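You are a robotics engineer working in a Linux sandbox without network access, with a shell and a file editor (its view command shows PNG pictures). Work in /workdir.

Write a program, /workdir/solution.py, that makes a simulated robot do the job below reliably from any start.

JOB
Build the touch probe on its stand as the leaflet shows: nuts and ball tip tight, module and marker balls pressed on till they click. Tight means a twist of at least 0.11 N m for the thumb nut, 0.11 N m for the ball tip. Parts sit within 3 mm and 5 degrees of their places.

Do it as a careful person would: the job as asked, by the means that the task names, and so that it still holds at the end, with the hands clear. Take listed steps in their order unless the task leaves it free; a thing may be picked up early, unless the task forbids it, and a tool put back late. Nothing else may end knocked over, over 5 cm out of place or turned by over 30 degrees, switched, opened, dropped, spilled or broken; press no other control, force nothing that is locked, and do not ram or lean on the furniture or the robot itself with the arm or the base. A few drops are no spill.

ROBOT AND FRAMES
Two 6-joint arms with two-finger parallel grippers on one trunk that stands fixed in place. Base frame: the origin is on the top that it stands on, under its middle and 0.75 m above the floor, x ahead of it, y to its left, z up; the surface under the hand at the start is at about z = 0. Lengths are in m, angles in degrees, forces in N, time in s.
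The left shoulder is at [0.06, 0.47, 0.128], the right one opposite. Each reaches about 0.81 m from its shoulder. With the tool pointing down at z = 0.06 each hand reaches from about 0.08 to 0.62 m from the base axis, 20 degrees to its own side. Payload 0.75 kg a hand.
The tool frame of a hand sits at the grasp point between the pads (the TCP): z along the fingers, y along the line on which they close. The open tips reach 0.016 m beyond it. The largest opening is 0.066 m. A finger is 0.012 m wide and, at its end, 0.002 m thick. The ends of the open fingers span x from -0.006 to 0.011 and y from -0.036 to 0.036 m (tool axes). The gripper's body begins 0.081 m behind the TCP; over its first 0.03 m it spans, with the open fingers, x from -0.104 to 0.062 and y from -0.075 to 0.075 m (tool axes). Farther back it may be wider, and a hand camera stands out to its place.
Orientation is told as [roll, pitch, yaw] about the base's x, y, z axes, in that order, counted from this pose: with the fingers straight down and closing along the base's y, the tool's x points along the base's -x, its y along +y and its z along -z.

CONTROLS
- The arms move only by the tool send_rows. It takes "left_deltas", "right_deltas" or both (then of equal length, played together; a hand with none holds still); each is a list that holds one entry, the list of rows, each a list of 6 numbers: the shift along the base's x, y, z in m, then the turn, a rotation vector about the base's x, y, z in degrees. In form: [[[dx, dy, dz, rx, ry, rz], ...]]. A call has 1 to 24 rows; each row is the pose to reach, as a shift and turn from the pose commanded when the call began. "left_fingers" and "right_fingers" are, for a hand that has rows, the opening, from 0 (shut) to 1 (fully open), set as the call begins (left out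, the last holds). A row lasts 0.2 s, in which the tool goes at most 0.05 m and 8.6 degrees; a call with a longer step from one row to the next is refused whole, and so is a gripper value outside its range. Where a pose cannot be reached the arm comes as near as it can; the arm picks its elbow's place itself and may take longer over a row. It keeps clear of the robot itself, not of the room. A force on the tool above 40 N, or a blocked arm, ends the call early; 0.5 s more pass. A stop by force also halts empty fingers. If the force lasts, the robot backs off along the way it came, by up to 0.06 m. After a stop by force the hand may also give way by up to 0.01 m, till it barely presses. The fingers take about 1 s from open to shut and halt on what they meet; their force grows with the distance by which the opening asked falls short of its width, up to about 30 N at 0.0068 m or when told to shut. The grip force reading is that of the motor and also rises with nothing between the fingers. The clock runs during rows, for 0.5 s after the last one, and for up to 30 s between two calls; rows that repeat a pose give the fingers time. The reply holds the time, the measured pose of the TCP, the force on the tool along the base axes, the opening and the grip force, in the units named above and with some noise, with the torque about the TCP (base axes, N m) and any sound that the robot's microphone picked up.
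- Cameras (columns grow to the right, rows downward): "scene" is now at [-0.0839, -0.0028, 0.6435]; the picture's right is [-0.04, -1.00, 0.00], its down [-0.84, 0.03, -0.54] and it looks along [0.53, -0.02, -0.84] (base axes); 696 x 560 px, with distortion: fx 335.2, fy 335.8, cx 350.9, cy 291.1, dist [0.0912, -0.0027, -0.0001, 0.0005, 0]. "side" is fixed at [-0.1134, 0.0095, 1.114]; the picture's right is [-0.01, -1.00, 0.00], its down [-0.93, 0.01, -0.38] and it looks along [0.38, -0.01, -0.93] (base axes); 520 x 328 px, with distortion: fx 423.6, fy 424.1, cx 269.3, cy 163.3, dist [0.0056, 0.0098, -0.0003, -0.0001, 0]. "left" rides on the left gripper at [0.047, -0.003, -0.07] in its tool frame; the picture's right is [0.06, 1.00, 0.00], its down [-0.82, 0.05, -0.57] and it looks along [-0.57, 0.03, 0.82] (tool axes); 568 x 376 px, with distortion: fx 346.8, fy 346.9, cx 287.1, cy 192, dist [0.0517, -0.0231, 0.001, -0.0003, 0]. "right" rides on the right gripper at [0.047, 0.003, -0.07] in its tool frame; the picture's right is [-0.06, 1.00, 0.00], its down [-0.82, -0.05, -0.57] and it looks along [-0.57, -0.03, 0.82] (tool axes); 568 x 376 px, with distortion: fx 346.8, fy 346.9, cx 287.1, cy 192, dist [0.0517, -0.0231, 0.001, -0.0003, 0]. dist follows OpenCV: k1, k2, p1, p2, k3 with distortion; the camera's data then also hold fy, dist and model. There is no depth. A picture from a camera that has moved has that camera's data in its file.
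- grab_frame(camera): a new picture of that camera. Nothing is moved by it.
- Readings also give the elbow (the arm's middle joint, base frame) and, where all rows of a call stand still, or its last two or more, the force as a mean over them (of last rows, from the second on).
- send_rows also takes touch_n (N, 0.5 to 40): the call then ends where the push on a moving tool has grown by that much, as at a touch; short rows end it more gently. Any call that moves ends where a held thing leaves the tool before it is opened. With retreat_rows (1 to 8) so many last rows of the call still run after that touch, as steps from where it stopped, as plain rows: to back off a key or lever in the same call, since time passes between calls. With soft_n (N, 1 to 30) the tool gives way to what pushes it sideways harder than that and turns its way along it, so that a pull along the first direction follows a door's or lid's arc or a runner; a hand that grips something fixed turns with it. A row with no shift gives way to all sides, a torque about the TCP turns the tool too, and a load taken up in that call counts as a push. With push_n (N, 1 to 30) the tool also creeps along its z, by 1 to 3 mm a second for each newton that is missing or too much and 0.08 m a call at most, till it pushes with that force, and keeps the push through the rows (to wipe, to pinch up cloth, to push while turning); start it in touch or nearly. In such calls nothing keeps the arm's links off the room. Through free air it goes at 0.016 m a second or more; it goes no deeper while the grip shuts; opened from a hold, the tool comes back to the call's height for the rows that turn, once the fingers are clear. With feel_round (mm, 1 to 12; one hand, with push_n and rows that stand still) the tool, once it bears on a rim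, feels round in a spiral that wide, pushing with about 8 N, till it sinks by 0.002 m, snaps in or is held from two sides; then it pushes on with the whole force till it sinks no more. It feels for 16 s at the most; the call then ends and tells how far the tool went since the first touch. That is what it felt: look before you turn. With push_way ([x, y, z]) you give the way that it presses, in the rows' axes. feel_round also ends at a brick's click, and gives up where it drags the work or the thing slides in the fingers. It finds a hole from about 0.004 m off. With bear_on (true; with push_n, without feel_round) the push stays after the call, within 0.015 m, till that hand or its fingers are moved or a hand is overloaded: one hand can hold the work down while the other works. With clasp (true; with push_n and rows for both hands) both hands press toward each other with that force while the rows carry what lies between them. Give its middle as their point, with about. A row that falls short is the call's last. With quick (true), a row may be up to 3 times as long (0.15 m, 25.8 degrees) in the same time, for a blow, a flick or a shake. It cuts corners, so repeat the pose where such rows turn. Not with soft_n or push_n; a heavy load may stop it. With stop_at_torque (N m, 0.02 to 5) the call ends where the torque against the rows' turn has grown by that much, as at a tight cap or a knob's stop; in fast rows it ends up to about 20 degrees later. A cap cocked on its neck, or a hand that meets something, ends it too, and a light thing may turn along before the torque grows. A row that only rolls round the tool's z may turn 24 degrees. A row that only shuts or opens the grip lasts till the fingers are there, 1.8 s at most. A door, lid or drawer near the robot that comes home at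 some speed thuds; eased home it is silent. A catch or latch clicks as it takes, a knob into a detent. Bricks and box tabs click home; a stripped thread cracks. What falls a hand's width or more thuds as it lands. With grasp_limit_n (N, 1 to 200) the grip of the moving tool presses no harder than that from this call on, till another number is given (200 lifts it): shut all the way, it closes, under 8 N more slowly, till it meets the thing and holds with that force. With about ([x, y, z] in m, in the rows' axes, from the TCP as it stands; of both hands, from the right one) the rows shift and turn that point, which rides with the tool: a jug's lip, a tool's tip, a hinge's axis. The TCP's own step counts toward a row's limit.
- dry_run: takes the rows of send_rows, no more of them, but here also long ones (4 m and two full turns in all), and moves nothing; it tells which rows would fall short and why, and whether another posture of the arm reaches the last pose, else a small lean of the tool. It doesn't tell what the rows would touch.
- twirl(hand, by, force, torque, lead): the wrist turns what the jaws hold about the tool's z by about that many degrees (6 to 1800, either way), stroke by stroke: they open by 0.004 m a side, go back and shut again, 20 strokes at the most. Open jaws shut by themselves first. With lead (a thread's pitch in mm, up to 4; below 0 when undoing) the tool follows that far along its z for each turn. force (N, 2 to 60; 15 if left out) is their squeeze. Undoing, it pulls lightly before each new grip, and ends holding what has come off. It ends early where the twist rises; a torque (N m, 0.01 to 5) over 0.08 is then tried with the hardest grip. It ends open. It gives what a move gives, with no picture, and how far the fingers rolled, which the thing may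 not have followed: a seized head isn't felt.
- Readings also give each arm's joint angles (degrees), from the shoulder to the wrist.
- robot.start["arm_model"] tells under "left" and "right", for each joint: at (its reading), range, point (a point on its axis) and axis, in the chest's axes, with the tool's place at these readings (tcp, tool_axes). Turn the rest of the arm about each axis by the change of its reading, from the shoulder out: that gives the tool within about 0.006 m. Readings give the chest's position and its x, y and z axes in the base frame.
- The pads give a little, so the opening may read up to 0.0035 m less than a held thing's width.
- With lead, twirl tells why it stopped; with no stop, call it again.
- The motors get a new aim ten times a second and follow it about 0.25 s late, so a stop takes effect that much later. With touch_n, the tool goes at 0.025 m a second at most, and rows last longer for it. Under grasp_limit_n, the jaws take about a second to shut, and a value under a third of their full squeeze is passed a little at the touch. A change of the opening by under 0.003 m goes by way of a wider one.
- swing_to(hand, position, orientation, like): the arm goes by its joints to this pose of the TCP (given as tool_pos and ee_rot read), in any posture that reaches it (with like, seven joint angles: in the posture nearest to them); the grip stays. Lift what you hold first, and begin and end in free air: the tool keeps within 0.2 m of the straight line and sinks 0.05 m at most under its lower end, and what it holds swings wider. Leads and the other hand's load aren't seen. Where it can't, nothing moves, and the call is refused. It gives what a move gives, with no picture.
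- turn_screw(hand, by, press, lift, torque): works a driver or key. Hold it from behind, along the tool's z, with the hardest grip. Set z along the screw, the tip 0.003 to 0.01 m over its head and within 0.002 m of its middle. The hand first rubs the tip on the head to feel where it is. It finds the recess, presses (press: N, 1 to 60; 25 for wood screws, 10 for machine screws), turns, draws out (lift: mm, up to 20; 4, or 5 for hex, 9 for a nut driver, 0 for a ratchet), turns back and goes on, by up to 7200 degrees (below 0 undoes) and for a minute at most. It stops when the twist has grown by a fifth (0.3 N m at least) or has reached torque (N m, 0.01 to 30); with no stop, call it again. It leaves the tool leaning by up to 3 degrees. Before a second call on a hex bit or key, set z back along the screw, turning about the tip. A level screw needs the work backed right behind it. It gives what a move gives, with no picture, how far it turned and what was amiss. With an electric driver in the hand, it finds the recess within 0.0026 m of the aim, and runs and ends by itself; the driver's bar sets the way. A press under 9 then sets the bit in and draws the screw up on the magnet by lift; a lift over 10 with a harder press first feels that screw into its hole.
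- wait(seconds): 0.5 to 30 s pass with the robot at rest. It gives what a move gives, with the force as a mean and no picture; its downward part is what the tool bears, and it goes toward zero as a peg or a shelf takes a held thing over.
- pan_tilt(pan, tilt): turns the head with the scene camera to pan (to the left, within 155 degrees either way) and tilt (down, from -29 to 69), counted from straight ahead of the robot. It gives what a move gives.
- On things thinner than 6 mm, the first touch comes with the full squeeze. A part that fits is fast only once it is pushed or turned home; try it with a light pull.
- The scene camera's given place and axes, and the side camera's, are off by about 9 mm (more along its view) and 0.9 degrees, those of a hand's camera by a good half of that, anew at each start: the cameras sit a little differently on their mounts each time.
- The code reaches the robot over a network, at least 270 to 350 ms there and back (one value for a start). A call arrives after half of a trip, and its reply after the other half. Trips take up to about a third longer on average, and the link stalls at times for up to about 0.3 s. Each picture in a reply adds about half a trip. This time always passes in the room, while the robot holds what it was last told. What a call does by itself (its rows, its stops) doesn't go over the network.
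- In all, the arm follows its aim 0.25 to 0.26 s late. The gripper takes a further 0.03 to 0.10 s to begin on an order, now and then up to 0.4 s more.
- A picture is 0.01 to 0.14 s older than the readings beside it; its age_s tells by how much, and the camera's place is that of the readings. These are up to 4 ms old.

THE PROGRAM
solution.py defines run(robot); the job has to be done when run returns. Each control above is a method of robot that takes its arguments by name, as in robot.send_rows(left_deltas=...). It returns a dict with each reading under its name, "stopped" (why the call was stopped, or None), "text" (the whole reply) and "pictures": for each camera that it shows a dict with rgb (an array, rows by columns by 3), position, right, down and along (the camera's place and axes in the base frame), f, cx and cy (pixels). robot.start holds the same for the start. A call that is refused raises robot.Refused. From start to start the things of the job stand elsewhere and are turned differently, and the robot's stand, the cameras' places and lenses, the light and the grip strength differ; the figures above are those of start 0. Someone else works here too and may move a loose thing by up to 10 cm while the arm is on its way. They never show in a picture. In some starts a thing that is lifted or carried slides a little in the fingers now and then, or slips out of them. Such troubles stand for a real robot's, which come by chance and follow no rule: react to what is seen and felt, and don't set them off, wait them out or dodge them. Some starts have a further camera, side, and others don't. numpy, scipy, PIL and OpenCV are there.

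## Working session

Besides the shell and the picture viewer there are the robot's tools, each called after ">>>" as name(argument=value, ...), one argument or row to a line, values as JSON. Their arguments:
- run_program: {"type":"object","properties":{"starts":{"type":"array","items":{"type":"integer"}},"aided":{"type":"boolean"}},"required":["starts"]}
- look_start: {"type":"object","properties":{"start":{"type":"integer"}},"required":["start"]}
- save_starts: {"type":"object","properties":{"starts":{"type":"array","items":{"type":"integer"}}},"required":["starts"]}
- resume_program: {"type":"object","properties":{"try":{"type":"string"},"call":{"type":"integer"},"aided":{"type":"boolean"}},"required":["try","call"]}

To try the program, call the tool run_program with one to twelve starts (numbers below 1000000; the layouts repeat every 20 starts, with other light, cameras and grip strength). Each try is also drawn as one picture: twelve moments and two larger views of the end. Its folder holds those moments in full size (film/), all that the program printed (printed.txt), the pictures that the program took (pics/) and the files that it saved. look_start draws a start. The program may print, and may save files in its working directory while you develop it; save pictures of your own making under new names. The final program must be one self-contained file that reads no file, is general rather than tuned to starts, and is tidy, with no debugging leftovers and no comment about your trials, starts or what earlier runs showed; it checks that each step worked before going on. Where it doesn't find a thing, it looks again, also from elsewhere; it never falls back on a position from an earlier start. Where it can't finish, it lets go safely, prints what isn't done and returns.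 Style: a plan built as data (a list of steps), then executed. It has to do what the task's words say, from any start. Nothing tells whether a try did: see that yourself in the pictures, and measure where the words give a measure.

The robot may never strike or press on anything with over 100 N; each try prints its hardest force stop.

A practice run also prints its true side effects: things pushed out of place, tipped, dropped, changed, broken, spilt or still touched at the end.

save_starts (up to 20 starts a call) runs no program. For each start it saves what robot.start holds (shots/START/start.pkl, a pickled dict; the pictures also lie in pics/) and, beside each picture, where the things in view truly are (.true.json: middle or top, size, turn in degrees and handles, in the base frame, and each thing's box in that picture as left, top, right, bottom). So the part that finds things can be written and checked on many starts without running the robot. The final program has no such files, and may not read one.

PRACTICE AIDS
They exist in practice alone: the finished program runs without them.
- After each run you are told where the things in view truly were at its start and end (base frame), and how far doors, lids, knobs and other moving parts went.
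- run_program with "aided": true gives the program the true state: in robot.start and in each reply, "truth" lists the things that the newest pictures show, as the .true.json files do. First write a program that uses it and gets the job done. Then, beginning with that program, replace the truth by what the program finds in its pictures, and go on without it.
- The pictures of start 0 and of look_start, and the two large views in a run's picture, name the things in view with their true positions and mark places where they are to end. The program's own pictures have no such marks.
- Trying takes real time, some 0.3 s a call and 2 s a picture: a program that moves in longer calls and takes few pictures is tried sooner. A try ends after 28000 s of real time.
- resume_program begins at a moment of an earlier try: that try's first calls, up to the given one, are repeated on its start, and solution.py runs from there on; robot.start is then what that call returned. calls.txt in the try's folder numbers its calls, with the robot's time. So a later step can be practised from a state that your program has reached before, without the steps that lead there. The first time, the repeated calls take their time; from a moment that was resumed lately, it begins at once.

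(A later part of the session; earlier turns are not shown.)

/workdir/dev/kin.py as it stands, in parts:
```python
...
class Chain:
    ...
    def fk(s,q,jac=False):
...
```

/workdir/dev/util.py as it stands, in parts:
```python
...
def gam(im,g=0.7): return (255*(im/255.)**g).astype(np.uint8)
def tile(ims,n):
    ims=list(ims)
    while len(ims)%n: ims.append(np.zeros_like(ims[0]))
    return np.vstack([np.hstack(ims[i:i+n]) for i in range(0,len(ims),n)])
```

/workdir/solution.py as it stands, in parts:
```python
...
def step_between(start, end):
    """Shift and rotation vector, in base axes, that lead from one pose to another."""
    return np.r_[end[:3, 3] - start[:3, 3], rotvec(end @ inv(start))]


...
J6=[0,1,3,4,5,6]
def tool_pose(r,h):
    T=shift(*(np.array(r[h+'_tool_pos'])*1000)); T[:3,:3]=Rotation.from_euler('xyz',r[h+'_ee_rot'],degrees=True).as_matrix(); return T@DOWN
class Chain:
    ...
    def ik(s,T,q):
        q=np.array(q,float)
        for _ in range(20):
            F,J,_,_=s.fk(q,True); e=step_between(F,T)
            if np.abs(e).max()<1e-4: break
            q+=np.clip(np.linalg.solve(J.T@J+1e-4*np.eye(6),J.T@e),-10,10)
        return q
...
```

View /workdir/start0/pics/000_scene.png

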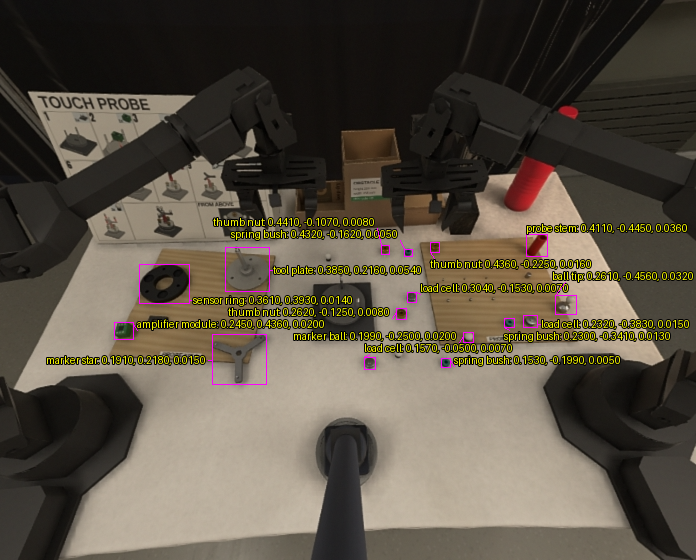

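View /workdir/tmp/leaf.png

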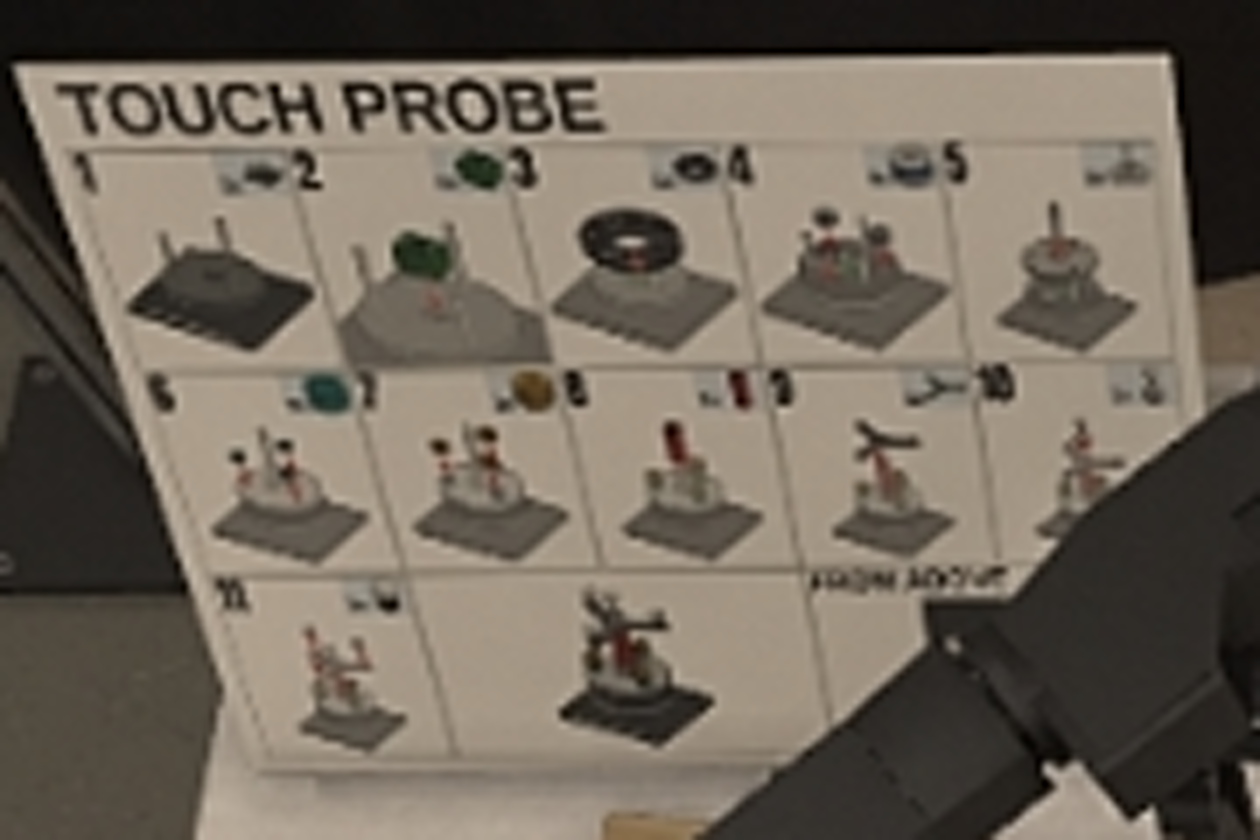

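```bash
cd /workdir && ls runs/004_start0 runs/004_start0/pics | head -40; ls shots/0 shots/0/pics; python -c "
import json
for t in json.load(open('shots/0/pics/000_scene.true.json')): print(t)
" | head -40; cat tmp/t3.py tmp/t4.py
```

```text
runs/004_start0:
calls.txt
data.pkl
film
film.png
pics
printed.txt
solution.py

runs/004_start0/pics:
000_left.json
000_left.png
000_right.json
000_right.png
000_scene.json
000_scene.png
000_side.json
000_side.png
006_left.json
006_left.png
008_left.json
008_left.png
011_left.json
011_left.png
013_left.json
013_left.png
019_right.json
019_right.png
021_right.json
021_right.png
024_right.json
024_right.png
026_right.json
026_right.png
031_left.json
031_left.png
034_left.json
034_left.png
036_left.json
036_left.png
shots/0:
pics
start.pkl

shots/0/pics:
000_left.json
000_left.png
000_left.true.json
000_right.json
000_right.png
000_right.true.json
000_scene.json
000_scene.png
000_scene.true.json
000_side.json
000_side.png
000_side.true.json
time_s
things
import sys; sys.path.insert(0,'dev')
from calib import *
mounts={('005_start1','left'):[-2.89,-1.79,1.27,-0.14,0.17,0.09],('005_start1','right'):[-4.91,-0.69,-2.56,-0.62,-0.02,0.29],('005_start2','left'):[-1.54,1.98,-5.03,-.3,-.31,-.08],('005_start2','right'):[-0.36,6.19,1.48,-.12,0,.06]}
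pics=[];keys=list(mounts); nom={'left':[],'right':[]}
for run in ('005_start1','005_start2'):
    for s in pickle.load(open(f'runs/{run}/data.pkl','rb'))['shots']:
        p=Pic(s); h=s['cam']; nom[h].append(inv(tool_pose(s['state'],h))@p.pose)
        if s['tag']=='fingers' and s['state'][h+'_opening']>0.015:
            p.k=keys.index((run,h)); p.o=s['state'][h+'_opening']*1000; pics.append(p)
for h in nom:
    M=shift(*np.mean([m[:3,3] for m in nom[h]],0)); M[:3,:3]=Rotation.from_matrix([m[:3,:3] for m in nom[h]]).mean().as_matrix(); nom[h]=M; print(h,M[:3,3],M[:3,:3].T.round(4).tolist())
# vertices of +y finger, relative to half opening
V=dict(A=[8.5,0,15.5],B=[-1.5,0,15.5],A2=[8.5,1.5,15.5],C=[22,15,-20],D=[21,0,-20],E=[-14,0,-20])
L=[('A','B',10,.15,.85),('A2','C',40,.04,.9),('A','D',40,.1,.9),('B','E',40,.04,1)]
names=list(V); v=np.array([V[n] for n in names],float)
x0=np.r_[np.ravel([mounts[k] for k in keys]),v.ravel()]; x=x0.copy()
sv=np.full(v.shape,4.); sv[3:,2]=1e-3; sv[2]=[.01,4,.01]; sv[:2,1]=.5
sig=np.r_[np.tile([1,1,1,.3,.3,.3],4),sv.ravel()]
def uvs(x,p,e=0):
    T=inv(nom[keys[p.k][1]]@nudge(x[6*p.k:6*p.k+6])); v=dict(zip(names,x[24:].reshape(-1,3)))
    P=np.concatenate([v[a]+(np.linspace(s0,s1,n)[:,None]+e)*(v[b]-v[a]) for a,b,n,s0,s1 in L])+[0,p.o/2,0]
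    return p.proj(moved(T,np.r_[P,P*[1,-1,1]]))
for reach in (25,25,20,15,12,10,8,6,4,3,2,2,2):
    H=np.diag(1/sig**2); g=(x0-x)/sig**2; E=[]
    for p in pics:
        uv=uvs(x,p); t=unit(uvs(x,p,1e-3)-uv); n=np.c_[-t[:,1],t[:,0]]; ok=p.usable(uv)
        e,w=p.measure(uv,n,reach); w=w*ok/(1+(e/(reach/3))**2)**2/0.5**2
        J=np.array([np.sum((uvs(x+d*1e-3,p)-uv)*n,1)/1e-3 for d in np.eye(len(x))]).T
        H+=J.T@(J*w[:,None]); g+=J.T@(w*e); E.append(np.median(np.abs(e[ok])))
    x+=np.linalg.solve(H,g)
print(np.array(E)); print(x[:24].reshape(4,6)); print(dict(zip(names,x[24:].reshape(-1,3).round(2).tolist())))
ims=[]
for p in [pics[i] for i in (0,2,5,8,15,17)]:
    im=gam(p.rgb[:,:,::-1],.5).copy()
    for u in uvs(x,p): cv2.circle(im,tuple(np.round(u*16).astype(int)),10,(255,0,255),-1,cv2.LINE_AA,4)
    ims.append(im[80:])
cv2.imwrite('tmp/a.png',tile(ims,3))
import sys; sys.path.insert(0,'dev')
from calib import *
cal={'left':([-1.05,-0.11,0.43,2.37,0.64,0.08],[-0.64,-4.06,-1.13,-0.1,0.11,0.06]),'right':([0.22,-0.31,0.1,-0.83,0.57,0.81],[-2.16,4.33,-8.19,0.14,0.09,0.25])}
tri=(0,120,240)
B={
'sensor ring':(lambda ro,h,ri,rh,rp,Rp: Shape([Cone(ro,0,h)],[rim(ri,h)]+[rim(rh,h,36*heading(k)) for k in tri]+[rim(rp,h,Rp*heading(k+60)) for k in tri]),dict(ro=48,h=12,ri=19.5,rh=3.6,rp=10.6,Rp=34),[]),
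'tool plate':(lambda ro,h,rh,rb,hb,af,hh,rt,H,ang: Shape([Cone(ro,0,h),Cone(rb,h,hb),Prism(hexagon(af,ang),hb,hh),Cone(rt,hh,H)],[rim(rh,h,36*heading(k)) for k in tri]),dict(ro=48,h=8,rh=3.6,rb=12,hb=18,af=10,hh=81,rt=3,H=93,ang=0),[]),
'marker star':(lambda rb,h,w,L,Rp,rp,af,ang,H: Shape([Cone(rb,0,h)]+[Prism(oblong(L,w,(L/2,0),k),0,h,sides=(0,1,2)) for k in tri]+[Cone(rp,h,H,at=Rp*heading(k)) for k in tri],[border(hexagon(af,ang),h)]),dict(rb=13,h=8,w=12,L=58,Rp=50,rp=2,af=10.6,ang=0,H=14),['Rp']),
'amplifier module':(lambda a,b,z0,H,c,d,pl,pw: Shape([Prism(oblong(a,b),z0,H),Prism(oblong(pl,pw),0,z0)],[border(oblong(c,d),H)]),dict(a=26,b=20,z0=5,H=23,c=10,d=8,pl=18,pw=8),['a']),
'load cell':(lambda r,h,rb,H,b0,b1: Shape([Cone(r,0,h),Cone(rb,h,H)],[rim(r,b0),rim(r,b1)]),dict(r=10,h=12,rb=3.5,H=14,b0=6,b1=10),['r']),
'spring bush':(lambda r,H,ri: Shape([Cone(r,0,H)],[rim(ri,0),rim(ri,H)]),dict(r=8,H=10,ri=3.6),['r']),
'probe stem':(lambda r,H,ri: Shape([Cone(r,0,H)],[rim(ri,0),rim(ri,H)]),dict(r=10,H=55,ri=6.5),['r']),
'thumb nut':(lambda r,H,rc,hc,ri: Shape([Cone(rc,0,hc),Cone(r,hc,H)],[rim(ri,0),rim(ri,H)]),dict(r=10,H=15,rc=7,hc=4,ri=3.6),['r']),
'ball tip':(lambda r,h,rc,hc,rn,rb,zb,ri: Shape([Cone(r,0,h),Cone(rc,h,hc,rn,rims=()),Cone(rn,hc,33,rims=(0,)),Ball(rb,zb)],[rim(ri,0)]),dict(r=11,h=14,rc=9,hc=19,rn=3.5,rb=8,zb=39,ri=3.6),['rb']),
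'marker ball':(lambda r,rb,zb: Shape([Cone(r,0,9,rims=(0,)),Ball(rb,zb)]),dict(r=6,rb=8,zb=15),['rb']),
}
out=[]
D={k:pickle.load(open(f'runs/004_start{k}/data.pkl','rb')) for k in (0,15,5,1,13)}
for name in sys.argv[1:] or B:
    build,dims,fixed=B[name]; pics=[];Ts=[]; sh=build(**dims); W=[]
    for k,d in D.items():
        for s in d['shots']:
            if s['tag']!=name: continue
            p=Pic(s); rough_mask(p); h=s['cam']; x=s['thing']; c=np.array(x['centre'])*1000
            if k==0:
                ch=Chain(d['start'],h); q=np.array(s['state'][h+'_joint angles'])[J6]
                p.pose=ch.fk(q+cal[h][0])@inv(ch.fk(q))@p.pose@nudge(cal[h][1])
                rng={'sensor ring':range(0,120,3),'tool plate':range(0,120,3),'marker star':range(0,120,3),'amplifier module':range(0,180,5)}.get(name,[0])
                H=[shift(c[0],c[1],x['foot_top_z'][0]*1000)@turn(Z*a) for a in rng]
            else:
                H=[shift(*c)@shift(0,0,dz)@turn(Z*a)@turn(X*x['tilt'])@shift(*-sh.middle) for a in range(0,360,6) for dz in (-6,0,6)]
            sc,T=search(p,sh,[inv(p.pose)@t for t in H],W=35,O=orient(p,1.2,2)); pics.append(p);Ts.append(T)
    Ts,dims,r=joint_fit(pics,Ts,build,dims,[k for k in dims if k not in fixed],reaches=(4,4,3,3,3,2,2,2,1.5,1.5),sig=(5,5,5,2,2,2),dsig=1)
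    print(name,dims,r[:,1],x['yaw'])
    for p,T in list(zip(pics,Ts))[:4]: S=p.pose@T; print('   ',S[:3,3].round(1),rotvec(S).round(1),end='')
    print()
    big=sh.size>40
    out+=[cv2.resize(overlay(pics[i],build(**dims),Ts[i],2 if big else 4,480),(340,340),interpolation=cv2.INTER_AREA) for i in (0,-3)]
cv2.imwrite('tmp/a.png',np.vstack([tile(out[0::2],5),tile(out[1::2],5)]))
```

```bash
cd /workdir && cat > tmp/t.py <<'E'
import sys; sys.path.insert(0,'dev')
from calib import *
d=pickle.load(open('runs/004_start0/data.pkl','rb'))
print([(i,s['tag'],s['cam']) for i,s in enumerate(d['shots'])])
idx=[0,1,2,4,5,6,9,12,30]
cv2.imwrite('tmp/a.png',tile([d['shots'][i]['rgb'][:,:,::-1] for i in idx],3))
for i in idx: print(d['shots'][i]['position'],d['shots'][i]['along'])
E
python tmp/t.py
```

```text
[(0, 'sensor ring', 'left'), (1, 'sensor ring', 'left'), (2, 'sensor ring', 'left'), (3, 'sensor ring', 'left'), (4, 'load cell', 'right'), (5, 'load cell', 'right'), (6, 'load cell', 'right'), (7, 'load cell', 'right'), (8, 'tool plate', 'left'), (9, 'tool plate', 'left'), (10, 'tool plate', 'left'), (11, 'tool plate', 'left'), (12, 'spring bush', 'right'), (13, 'spring bush', 'right'), (14, 'spring bush', 'right'), (15, 'spring bush', 'right'), (16, 'probe stem', 'right'), (17, 'probe stem', 'right'), (18, 'probe stem', 'right'), (19, 'probe stem', 'right'), (20, 'marker star', 'left'), (21, 'marker star', 'left'), (22, 'marker star', 'left'), (23, 'marker star', 'left'), (24, 'amplifier module', 'left'), (25, 'amplifier module', 'left'), (26, 'amplifier module', 'left'), (27, 'amplifier module', 'left'), (28, 'thumb nut', 'right'), (29, 'thumb nut', 'right'), (30, 'thumb nut', 'right'), (31, 'thumb nut', 'right'), (32, 'ball tip', 'right'), (33, 'ball tip', 'right'), (34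, 'ball tip', 'right'), (35, 'ball tip', 'right'), (36, 'marker ball', 'right'), (37, 'marker ball', 'right'), (38, 'marker ball', 'right'), (39, 'marker ball', 'right'), (40, 'stand', 'left'), (41, 'stand', 'left'), (42, 'stand', 'left'), (43, 'stand', 'left'), (44, 'stand', 'left'), (45, 'stand', 'left'), (46, 'stand', 'left'), (47, 'stand', 'left'), (48, 'stand', 'left'), (49, 'stand', 'right'), (50, 'stand', 'right'), (51, 'stand', 'right'), (52, 'stand', 'right'), (53, 'stand', 'right'), (54, 'stand', 'right'), (55, 'stand', 'right'), (56, 'stand', 'right'), (57, 'stand', 'right')]
[0.29 0.41 0.15] [ 0.57 -0.12 -0.81]
[0.36 0.39 0.16] [ 0.13 -0.01 -0.99]
[0.32 0.33 0.15] [ 0.3   0.5  -0.82]
[ 0.14 -0.12  0.12] [ 0.15  0.56 -0.82]
[ 0.15 -0.06  0.13] [ 0.05  0.12 -0.99]
[ 0.22 -0.09  0.12] [-0.48  0.31 -0.82]
[0.38 0.22 0.24] [ 0.11 -0.06 -0.99]
[ 0.13 -0.27  0.12] [ 0.21  0.54 -0.81]
[ 0.31 -0.18  0.12] [-0.37  0.45 -0.82]
```

View /workdir/tmp/a.png

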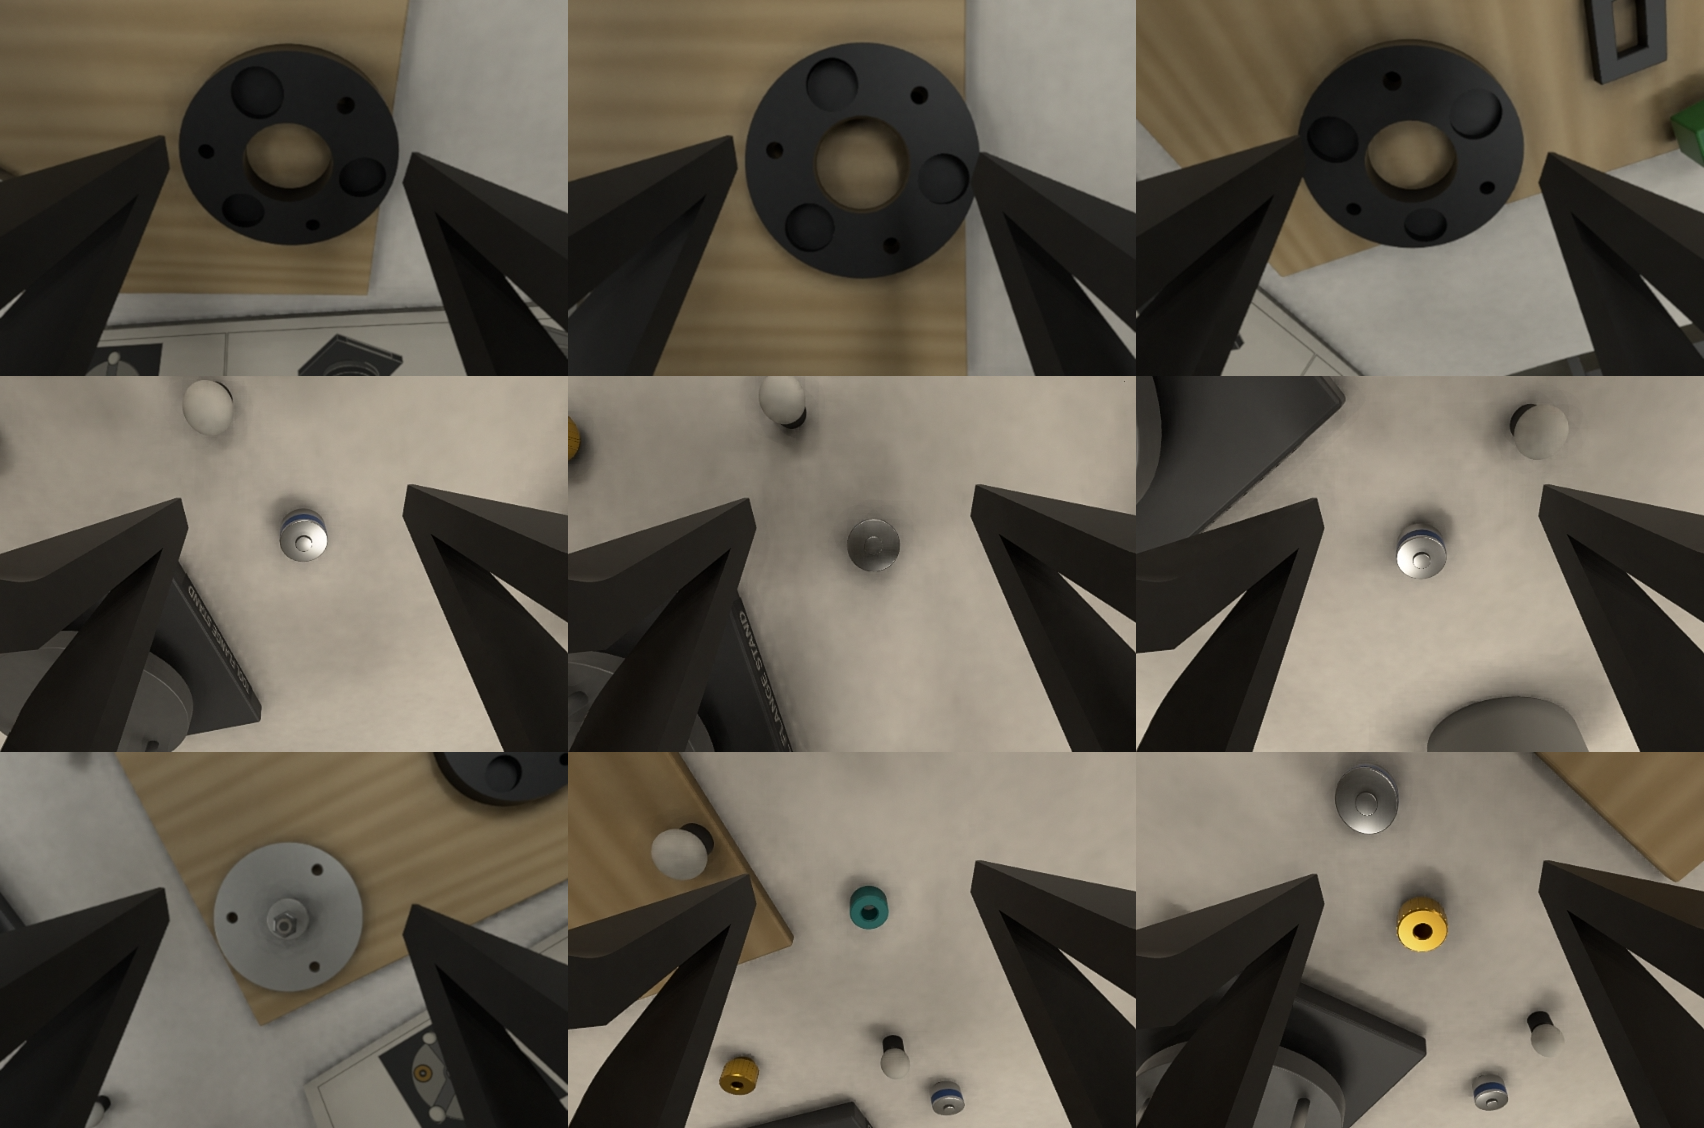

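```bash
cd /workdir && sed -n '/^def run/,$p' runs/006_start0/solution.py; cat > tmp/t.py <<'E'
import sys; sys.path.insert(0,'dev')
from calib import *
d=pickle.load(open('runs/006_start0/data.pkl','rb'))
print(d['start']['arm_model']['left'])
q0=None
for i,l in enumerate(d['log']):
    if 'cmd' not in l: continue
    h=l['h']; ch=Chain(d['start'],h); q=np.array(l['r'][h+'_joint angles'])[J6]
    qa=ch.ik(tool_pose(l['r'],h),q); qc=ch.ik(l['cmd'],q)
    if q0 is None or i<3: q0=qc
    if 24<i<82: print(i,l['tag'],qc-q0,qa-q0,step_between(l['cmd'],tool_pose(l['r'],h))[:3],l['r'][h+'_ft_force'])
print(d['log'][5]['r']['text'])
E
python tmp/t.py
```

```text
def run(robot):
    b=Bot(robot); t0=time.time()
    rng=np.random.default_rng(1)
    try:
        b.go('left',tp([300,300,220])); b.go('right',tp([300,-300,220]))
        h='right' if robot.start['left_tool_pos'][1]<0.1 else 'left'; sg=1 if h=='left' else -1
        T=tp([310,40*sg,135],-60*sg)
        b.go(h,shift(0,0,60)@T); b.go(h,T,hold=3)
        q0=b.ch[h].ik(T,b.q(h)); b.tag='walk'
        tri=lambda i,n:(abs((i/n+3)%4-2)-1)
        for i in range(90):
            q=q0+np.array([0.4*tri(i,6),1.4*tri(i,9),1.1*tri(i,8),0.6*tri(i,6),0.7*tri(i,7),0.6*tri(i,5)])
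            b.rows(h,[b.ch[h].fk(q)]*(1 if i<50 else 4))
    finally:
        b.save()
        print(time.time()-t0)
{'at': [53.71, 25.48, 0.0, 55.83, 0.02, 99.6, 53.35], 'range': [[-175.0, 175.0], [-104.0, 70.0], [0.0, 0.0], [2.0, 178.0], [-175.0, 175.0], [-105.0, 126.0], [-175.0, 175.0]], 'point': [[0.06, 0.47, -0.048], [0.06, 0.47, 0.0], [0.06, 0.47, 0.0], [0.1682, 0.3227, 0.2452], [0.2852, 0.1633, 0.2755], [0.3437, 0.0836, 0.2906], [0.3427, 0.085, 0.1858]], 'axis': [[0.0, 0.0, -1.0], [0.806, 0.5919, 0.0], [0.0, 0.0, 0.0], [0.806, 0.5919, 0.0], [-0.5851, 0.7967, -0.1511], [0.806, 0.5919, -0.0003], [0.0096, -0.0126, 0.9999]], 'slides': [False, False, False, False, False, False, False], 'tcp': [0.3419, 0.0861, 0.0909], 'tool_axes': [[-0.9999, 0.0054, 0.0089], [0.0055, 0.9999, 0.0125], [-0.0088, 0.0126, -0.9999]]}
25 walk [ -0.2   -0.7   11.17  -0.3  -12.33   0.12] [ -0.61   0.59  11.57   0.5  -11.95  -0.56] [ -0.64  -2.73 -13.34] [-0.7, 0.2, -1.7]
26 walk [ -0.13  -0.85  11.04  -0.2  -12.23   0.24] [ -0.65   0.55  11.23   0.7  -11.68  -0.22] [ -0.    -2.82 -13.32] [0.7, 0.4, -2.0]
27 walk [ -0.07  -1.01  10.9   -0.1  -12.13   0.36] [ -0.38   0.37  11.21   0.7  -11.88   0.06] [ -0.96  -1.49 -13.71] [2.7, 5.5, 0.0]
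28 walk [  0.    -1.16  10.76   0.   -12.03   0.48] [ -0.34   0.26  11.15   0.8  -11.81   0.09] [ -0.81  -1.76 -14.5 ] [-0.4, 0.3, -2.7]
29 walk [  0.07  -1.32  10.9    0.1  -11.93   0.6 ] [ -0.34   0.06  11.17   0.8  -11.83   0.09] [  0.46  -1.43 -13.51] [2.4, 2.2, -1.7]
30 walk [  0.13  -1.47  11.04   0.2  -11.83   0.48] [ -0.28   0.09  11.08   0.8  -11.67   0.06] [  1.13  -1.   -13.92] [1.2, -0.2, -1.9]
31 walk [  0.2   -1.63  11.17   0.3  -11.73   0.36] [ -0.13  -0.26  11.1    0.8  -11.64   0.2 ] [  1.19  -0.26 -11.53] [2.3, 4.4, -0.9]
32 walk [  0.27  -1.47  11.31   0.4  -11.63   0.24] [ -0.12  -0.34  11.21   1.11 -11.67  -0.21] [ 1.2   0.27 -9.33] [2.4, 5.5, 0.3]
33 walk [  0.33  -1.32  11.45   0.5  -11.53   0.12] [ -0.14  -0.34  11.37   1.31 -11.52  -0.15] [ 1.41 -0.18 -8.04] [2.6, 3.8, 0.2]
34 walk [  0.4   -1.16  11.59   0.6  -11.43   0.  ] [ -0.02  -0.3   11.72   1.41 -11.51  -0.24] [ 0.73 -0.43 -8.15] [3.7, 5.3, 1.2]
35 walk [  0.33  -1.01  11.72   0.5  -11.33  -0.12] [ -0.02  -0.35  11.85   1.5  -11.19  -0.34] [-0.76 -0.54 -6.27] [0.3, -0.7, -0.6]
36 walk [  0.27  -0.85  11.86   0.4  -11.23  -0.24] [ -0.01  -0.38  12.07   1.5  -11.38  -0.33] [-1.34  0.55 -5.1 ] [2.0, 4.7, 1.4]
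37 walk [  0.2   -0.7   12.     0.3  -11.13  -0.36] [  0.01  -0.38  12.07   1.29 -10.77  -0.78] [-2.32 -0.35 -3.03] [-1.7, -1.7, -1.2]
38 walk [  0.13  -0.54  12.14   0.2  -11.03  -0.48] [ -0.17  -0.38  12.06   1.29 -10.85  -0.96] [-1.19  0.35 -0.88] [1.4, 3.0, 1.1]
39 walk [  0.07  -0.38  12.27   0.1  -10.93  -0.6 ] [ -0.16  -0.37  12.25   1.18 -10.86  -0.95] [-1.65  0.77  0.07] [0.3, 1.2, 1.6]
40 walk [  0.    -0.23  12.41   0.   -11.03  -0.48] [ -0.24  -0.29  12.13   1.08 -10.72  -0.82] [-1.45  0.89  2.02] [0.8, 1.0, 2.5]
41 walk [ -0.07  -0.07  12.55  -0.1  -11.13  -0.36] [ -0.27  -0.31  12.45   1.08 -11.02  -0.85] [-2.05  1.22  2.58] [0.6, 0.5, 1.4]
42 walk [ -0.13   0.08  12.69  -0.2  -11.23  -0.24] [ -0.24  -0.15  12.55   0.69 -10.99  -0.49] [-2.05  0.86  2.73] [0.9, 1.5, 1.7]
43 walk [ -0.2    0.24  12.82  -0.3  -11.33  -0.12] [ -0.35  -0.07  12.87   0.69 -11.29  -0.5 ] [-2.03  0.81  2.47] [1.0, 0.8, 1.5]
44 walk [ -0.27   0.39  12.96  -0.4  -11.43   0.  ] [ -0.47  -0.02  12.92   0.69 -11.39  -0.33] [-1.71  1.07  3.82] [0.0, 0.5, 1.1]
45 walk [ -0.33   0.55  12.82  -0.5  -11.53   0.12] [ -0.52   0.19  12.99   0.59 -11.38  -0.27] [-2.46  0.06  2.27] [-1.9, -1.5, 1.1]
46 walk [ -0.4    0.7   12.69  -0.6  -11.63   0.24] [ -0.64   0.55  12.86   0.59 -11.4   -0.29] [-2.51 -0.24  0.52] [-3.3, -5.3, -0.4]
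47 walk [ -0.33   0.86  12.55  -0.5  -11.73   0.36] [ -0.65   0.58  12.8    0.59 -11.38  -0.29] [-2.07 -1.39  1.17] [-2.7, -4.6, -0.3]
48 walk [ -0.27   1.02  12.41  -0.4  -11.83   0.48] [ -0.65   0.92  12.62   0.59 -11.33  -0.29] [-1.43 -2.13 -0.17] [-3.6, -5.3, -1.6]
49 walk [ -0.2    1.17  12.27  -0.3  -11.93   0.6 ] [ -0.57   1.2   12.32   0.59 -11.41  -0.12] [-0.89 -1.77 -0.41] [-3.5, -5.0, -1.1]
50 walk [ -0.13   1.02  12.14  -0.2  -12.03   0.48] [ -0.58   1.2   12.26   0.7  -11.46   0.16] [-0.66 -2.54 -2.16] [-2.4, -3.3, -1.5]
51 walk [ -0.07   0.86  12.    -0.1  -12.13   0.36] [ -0.48   1.21  12.02   0.7  -11.43   0.07] [-0.62 -2.6  -3.11] [-2.3, -5.1, -1.1]
52 walk [  0.     0.7   11.86   0.   -12.23   0.24] [ -0.43   1.14  11.97   0.99 -11.7   -0.42] [-0.88 -2.15 -4.27] [-0.5, -0.5, 0.0]
53 walk [  0.07   0.55  11.72   0.1  -12.33   0.12] [ -0.44   1.21  11.73   0.89 -11.73  -0.42] [ 0.38 -2.69 -5.74] [-1.3, -0.5, -1.1]
54 walk [  0.13   0.39  11.59   0.2  -12.23   0.  ] [ -0.32   1.14  11.69   0.9  -11.82  -0.3 ] [ 0.38 -2.33 -7.02] [-1.5, -3.1, -1.5]
55 walk [  0.2    0.24  11.45   0.3  -12.13  -0.12] [ -0.29   1.09  11.64   1.19 -11.82  -0.6 ] [ 0.1  -2.15 -8.4 ] [-1.3, -0.9, -2.5]
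56 walk [  0.27   0.08  11.31   0.4  -12.03  -0.24] [ -0.14   1.16  11.47   1.19 -11.51  -0.64] [ -0.48  -2.47 -10.18] [2.5, 3.8, 0.3]
57 walk [  0.33  -0.07  11.17   0.5  -11.93  -0.36] [ -0.06   1.12  11.31   1.19 -11.51  -0.66] [ -0.06  -2.17 -11.06] [-1.1, -1.3, -1.7]
58 walk [  0.4   -0.23  11.04   0.6  -11.83  -0.48] [ -0.05   1.04  11.27   1.4  -11.59  -0.67] [  0.17  -1.97 -12.25] [1.4, 2.2, -0.8]
59 walk [  0.33  -0.38  10.9    0.5  -11.73  -0.6 ] [ -0.02   1.05  10.93   1.4  -11.26  -0.63] [ -0.81  -1.33 -12.62] [0.5, -0.1, -2.2]
60 walk [  0.27  -0.54  10.76   0.4  -11.63  -0.48] [ -0.03   1.    10.36   1.4  -10.84  -0.64] [ -1.18  -0.39 -11.31] [-0.8, -1.5, -2.3]
61 walk [  0.2   -0.7   10.9    0.3  -11.53  -0.36] [ -0.19   0.92  10.34   1.1  -10.85  -0.77] [  0.56  -0.24 -11.23] [2.4, 4.0, 0.9]
62 walk [  0.13  -0.85  11.04   0.2  -11.43  -0.24] [ -0.2    0.79  10.44   1.1  -10.91  -0.78] [  0.22   0.82 -11.15] [4.7, 6.4, -0.1]
63 walk [  0.07  -1.01  11.17   0.1  -11.33  -0.12] [ -0.32   0.53  10.62   1.1  -10.93  -0.7 ] [  0.47   0.98 -10.47] [3.8, 6.6, 0.7]
64 walk [  0.    -1.16  11.31   0.   -11.23   0.  ] [ -0.41   0.33  10.83   1.1  -10.84  -0.69] [  0.23   0.84 -10.38] [3.9, 5.4, 0.7]
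65 walk [ -0.07  -1.32  11.45  -0.1  -11.13   0.12] [ -0.45   0.28  10.79   1.1  -10.46  -0.43] [ -0.4   0.9 -10.4] [2.2, 4.1, -1.4]
66 walk [ -0.13  -1.47  11.59  -0.2  -11.03   0.24] [ -0.5    0.1   10.86   1.1  -10.45  -0.47] [-0.54  1.67 -9.82] [4.4, 5.8, -0.1]
67 walk [ -0.2   -1.63  11.72  -0.3  -10.93   0.36] [ -0.54  -0.27  11.24   0.6  -10.47  -0.08] [ 0.13  0.63 -9.23] [4.1, 5.5, 1.0]
68 walk [ -0.27  -1.47  11.86  -0.4  -11.03   0.48] [ -0.54  -0.26  11.52   0.6  -10.75  -0.09] [-0.6   1.11 -8.67] [4.1, 6.6, 2.1]
69 walk [ -0.33  -1.32  12.    -0.5  -11.13   0.6 ] [ -0.58  -0.32  11.79   0.5  -10.87   0.09] [-1.13  0.79 -7.51] [1.9, 6.0, 0.5]
70 walk [ -0.4   -1.16  12.14  -0.6  -11.23   0.48] [ -0.6   -0.31  11.83   0.5  -10.92   0.06] [-1.65  1.29 -5.75] [2.3, 5.0, 0.9]
71 walk [ -0.33  -1.01  12.27  -0.5  -11.33   0.36] [ -0.59  -0.42  12.09   0.5  -10.87   0.07] [-1.48 -0.05 -4.09] [-2.1, -2.7, -1.2]
72 walk [ -0.27  -0.85  12.41  -0.4  -11.43   0.24] [ -0.59  -0.42  12.08   0.5  -10.85   0.07] [-0.6  -0.38 -1.93] [1.6, 2.5, 0.8]
73 walk [ -0.2   -0.7   12.55  -0.3  -11.53   0.12] [ -0.59  -0.41  12.17   0.5  -10.95  -0.23] [ 0.28 -0.71 -0.47] [0.5, 2.7, 0.6]
74 walk [ -0.13  -0.54  12.69  -0.2  -11.63   0.  ] [ -0.53  -0.37  12.66   0.5  -11.38  -0.27] [ 0.47 -1.12 -1.31] [0.5, 2.0, 0.9]
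75 walk [ -0.07  -0.38  12.82  -0.1  -11.73  -0.12] [ -0.5   -0.34  12.67   0.79 -11.32  -0.66] [ 0.16 -1.02  0.45] [2.2, 3.2, 1.2]
76 walk [  0.    -0.23  12.96   0.   -11.83  -0.24] [ -0.5   -0.38  13.22   0.79 -11.73  -0.67] [ 0.65 -2.01  0.01] [0.9, 2.4, 1.9]
77 walk [  0.07  -0.07  12.82   0.1  -11.93  -0.36] [ -0.37  -0.34  13.21   0.79 -11.76  -0.64] [ 0.1  -2.56  0.34] [-1.3, -3.3, 0.1]
78 walk [  0.13   0.08  12.69   0.2  -12.03  -0.48] [ -0.35  -0.02  13.09   1.08 -11.65  -1.04] [-0.56 -3.1  -1.12] [-2.7, -5.5, -0.6]
79 walk [  0.2    0.24  12.55   0.3  -12.13  -0.6 ] [ -0.34   0.02  13.02   1.08 -11.72  -1.03] [-0.01 -3.85 -0.48] [-2.8, -5.1, -0.9]
80 walk [  0.27   0.39  12.41   0.4  -12.23  -0.48] [ -0.29   0.22  12.78   1.19 -11.97  -1.  ] [ 0.64 -3.09 -0.34] [-0.2, -0.3, 1.3]
81 walk [  0.33   0.55  12.27   0.5  -12.33  -0.36] [ -0.1    0.25  12.81   1.19 -12.04  -0.81] [-0.4  -3.43 -0.09] [-2.3, -2.4, -0.5]
t: 9.9
left_tool_pos: [0.2968, 0.3, 0.2219]
left_ee_rot: [-0.1, 0.2, 0.1]
left_ft_force: [1.3, -2.6, 0.3]
left_moment: [0.05, 0.06, 0.0]
left_opening: 0.066
left_gripper_force: 0.1
left_joint angles: [35.5, -12.8, 0.0, 105.1, 0.2, 87.8, 35.6]
left_elbow: [0.0533, 0.4727, 0.4363]
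right_tool_pos: [0.3089, -0.0401, 0.1331]
right_ee_rot: [1.1, 0.3, 59.8]
right_ft_force: [1.5, 1.9, 2.2]
right_moment: [-0.07, -0.03, 0.01]
right_opening: 0.066
right_gripper_force: 0.1
right_joint angles: [59.5, 29.3, 0.0, 65.9, 1.1, 85.1, -0.5]
right_elbow: [0.1621, -0.2967, 0.3602]
right joints allow a turn about the tool's z of: [170.0, -170.0]
chest position: [-0.0001, 0.0, 0.1281]
chest axes: [[1.0, 0.0, 0.0], [0.0, 1.0, 0.0], [0.0, 0.0, 1.0]]
head pan, tilt: [-2.2, 57.6]
```

```bash
cd /workdir && cat > tmp/t.py <<'E'
import sys; sys.path.insert(0,'dev')
from calib import *
d=pickle.load(open('runs/006_start0/data.pkl','rb'))
E=[];q0=None
for i,l in enumerate(d['log']):
    if 'cmd' not in l or l['tag']!='walk': continue
    h=l['h']; ch=Chain(d['start'],h); q=np.array(l['r'][h+'_joint angles'])[J6]
    qa=ch.ik(tool_pose(l['r'],h),q); qc=ch.ik(l['cmd'],q)
    if q0 is None: q0=qc
    E.append(np.r_[step_between(ch.fk(q),tool_pose(l['r'],h)),qa-q])
    if 54<i<80: print(i,qc-q0,q-q0,step_between(l['cmd'],tool_pose(l['r'],h)))
print(np.mean(E,0),np.std(E,0))
E
python tmp/t.py
```

```text
55 [ 0.2   0.47 -0.41  0.3  -0.5  -0.12] [-0.32  1.43 -0.28  1.21 -0.1  -0.58] [ 0.1  -2.15 -8.4  -0.72  1.45 -0.1 ]
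56 [ 0.27  0.31 -0.55  0.4  -0.4  -0.24] [-0.12  1.33 -0.38  1.21  0.1  -0.68] [ -0.48  -2.47 -10.18  -1.12   1.56  -0.07]
57 [ 0.33  0.16 -0.69  0.5  -0.3  -0.36] [-0.12  1.33 -0.48  1.21  0.1  -0.68] [ -0.06  -2.17 -11.06  -1.16   1.47  -0.15]
58 [ 0.4  -0.   -0.82  0.6  -0.2  -0.48] [-0.02  1.33 -0.58  1.41  0.1  -0.68] [  0.17  -1.97 -12.25  -1.11   1.56  -0.32]
59 [ 0.33 -0.16 -0.96  0.5  -0.1  -0.6 ] [-0.02  1.23 -0.88  1.41  0.3  -0.68] [ -0.81  -1.33 -12.62  -1.23   1.74  -0.39]
60 [ 0.27 -0.31 -1.1   0.4  -0.   -0.48] [-0.02  1.23 -1.48  1.41  0.8  -0.68] [ -1.18  -0.39 -11.31  -1.17   1.83  -0.2 ]
61 [ 0.2  -0.47 -0.96  0.3   0.1  -0.36] [-0.22  1.13 -1.48  1.11  0.8  -0.78] [  0.56  -0.24 -11.23  -1.11   1.56  -0.03]
62 [ 0.13 -0.62 -0.82  0.2   0.2  -0.24] [-0.22  1.03 -1.48  1.11  0.7  -0.78] [  0.22   0.82 -11.15  -0.9    1.55   0.15]
63 [ 0.07 -0.78 -0.69  0.1   0.3  -0.12] [-0.32  0.83 -1.28  1.11  0.7  -0.68] [  0.47   0.98 -10.47  -0.69   1.55   0.13]
64 [ 0.   -0.93 -0.55  0.    0.4   0.  ] [-0.42  0.53 -0.98  1.11  0.7  -0.68] [  0.23   0.84 -10.38  -0.65   1.65   0.21]
65 [-0.07 -1.09 -0.41 -0.1   0.5   0.12] [-0.42  0.43 -0.98  1.11  1.1  -0.38] [ -0.4    0.9  -10.4   -0.78   1.84   0.08]
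66 [-0.13 -1.24 -0.27 -0.2   0.6   0.24] [-0.52  0.33 -0.98  1.11  1.1  -0.38] [-0.54  1.67 -9.82 -0.57  1.84  0.26]
67 [-0.2  -1.4  -0.14 -0.3   0.7   0.36] [-0.52  0.03 -0.68  0.61  1.1  -0.08] [ 0.13  0.63 -9.23 -0.7   1.45  0.04]
68 [-0.27 -1.24  0.   -0.4   0.6   0.48] [-0.52 -0.07 -0.28  0.61  0.9  -0.08] [-0.6   1.11 -8.67 -0.48  1.44  0.22]
69 [-0.33 -1.09  0.14 -0.5   0.5   0.6 ] [-0.52 -0.07 -0.08  0.51  0.8   0.12] [-1.13  0.79 -7.51 -0.4   1.4   0.19]
70 [-0.4  -0.93  0.28 -0.6   0.4   0.48] [-0.52 -0.17  0.12  0.51  0.6   0.12] [-1.65  1.29 -5.75 -0.18  1.38  0.13]
71 [-0.33 -0.78  0.41 -0.5   0.3   0.36] [-0.52 -0.17  0.12  0.51  0.8   0.12] [-1.48 -0.05 -4.09 -0.24  1.3  -0.05]
72 [-0.27 -0.62  0.55 -0.4   0.2   0.24] [-0.52 -0.17  0.12  0.51  0.8   0.12] [-0.6  -0.38 -1.93 -0.12  1.12 -0.23]
73 [-0.2  -0.47  0.69 -0.3   0.1   0.12] [-0.52 -0.17  0.22  0.51  0.7  -0.18] [ 0.28 -0.71 -0.47 -0.01  0.93 -0.11]
74 [-0.13 -0.31  0.83 -0.2  -0.   -0.  ] [-0.52 -0.17  0.82  0.51  0.3  -0.18] [ 0.47 -1.12 -1.31  0.02  0.8  -0.19]
75 [-0.07 -0.16  0.96 -0.1  -0.1  -0.12] [-0.52 -0.17  0.92  0.81  0.3  -0.58] [ 0.16 -1.02  0.45  0.19  0.92  0.02]
76 [-0.   -0.    1.1   0.   -0.2  -0.24] [-0.52 -0.17  1.32  0.81 -0.1  -0.58] [ 0.65 -2.01  0.01  0.22  0.79 -0.15]
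77 [ 0.07  0.16  0.96  0.1  -0.3  -0.36] [-0.32 -0.17  1.32  0.81 -0.1  -0.58] [ 0.1  -2.56  0.34  0.1   0.74 -0.23]
78 [ 0.13  0.31  0.83  0.2  -0.4  -0.48] [-0.32  0.13  1.32  1.11 -0.1  -0.98] [-0.56 -3.1  -1.12 -0.14  1.1  -0.01]
79 [ 0.2   0.47  0.69  0.3  -0.5  -0.6 ] [-0.32  0.23  1.12  1.11 -0.1  -0.98] [-0.01 -3.85 -0.48 -0.18  1.01 -0.19]
[ 0.06 -0.02  0.07 -0.   -0.01  0.   -0.   -0.   -0.01 -0.01  0.01 -0.  ] [0.25 0.23 0.32 0.05 0.03 0.05 0.03 0.04 0.07 0.03 0.05 0.04]
```

```bash
cd /workdir && cat > tmp/t.py <<'E'
import sys; sys.path.insert(0,'dev')
from calib import *
d=pickle.load(open('runs/005_start1/data.pkl','rb'))
print([(i,s['tag'],s['cam'],s['state'][s['cam']+'_opening']) for i,s in enumerate(d['shots']) if s['tag']!='stand'])
F=[s for s in d['shots'] if s['tag']=='fingers' and s['cam']=='right']
S=[s for s in d['shots'] if s['tag'] not in('fingers','stand')]
cv2.imwrite('tmp/a.png',tile([gam(s['rgb'][:,:,::-1],.6) for s in [F[0],F[1],F[2],F[-1]]+S[:5]],3))
E
python tmp/t.py
```

```text
[(0, 'fingers', 'left', 0.0659), (1, 'fingers', 'left', 0.0402), (2, 'fingers', 'left', 0.0203), (3, 'fingers', 'left', 0.0), (4, 'fingers', 'left', 0.03), (5, 'fingers', 'left', 0.0659), (24, 'fingers', 'right', 0.0661), (25, 'fingers', 'right', 0.0399), (26, 'fingers', 'right', 0.0201), (27, 'fingers', 'right', 0.0001), (28, 'fingers', 'right', 0.0301), (29, 'fingers', 'right', 0.0661), (48, 'gripper', 'right', 0.0661), (49, 'gripper', 'right', 0.0661), (50, 'gripper', 'right', 0.0661), (51, 'gripper', 'right', 0.0661)]
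```

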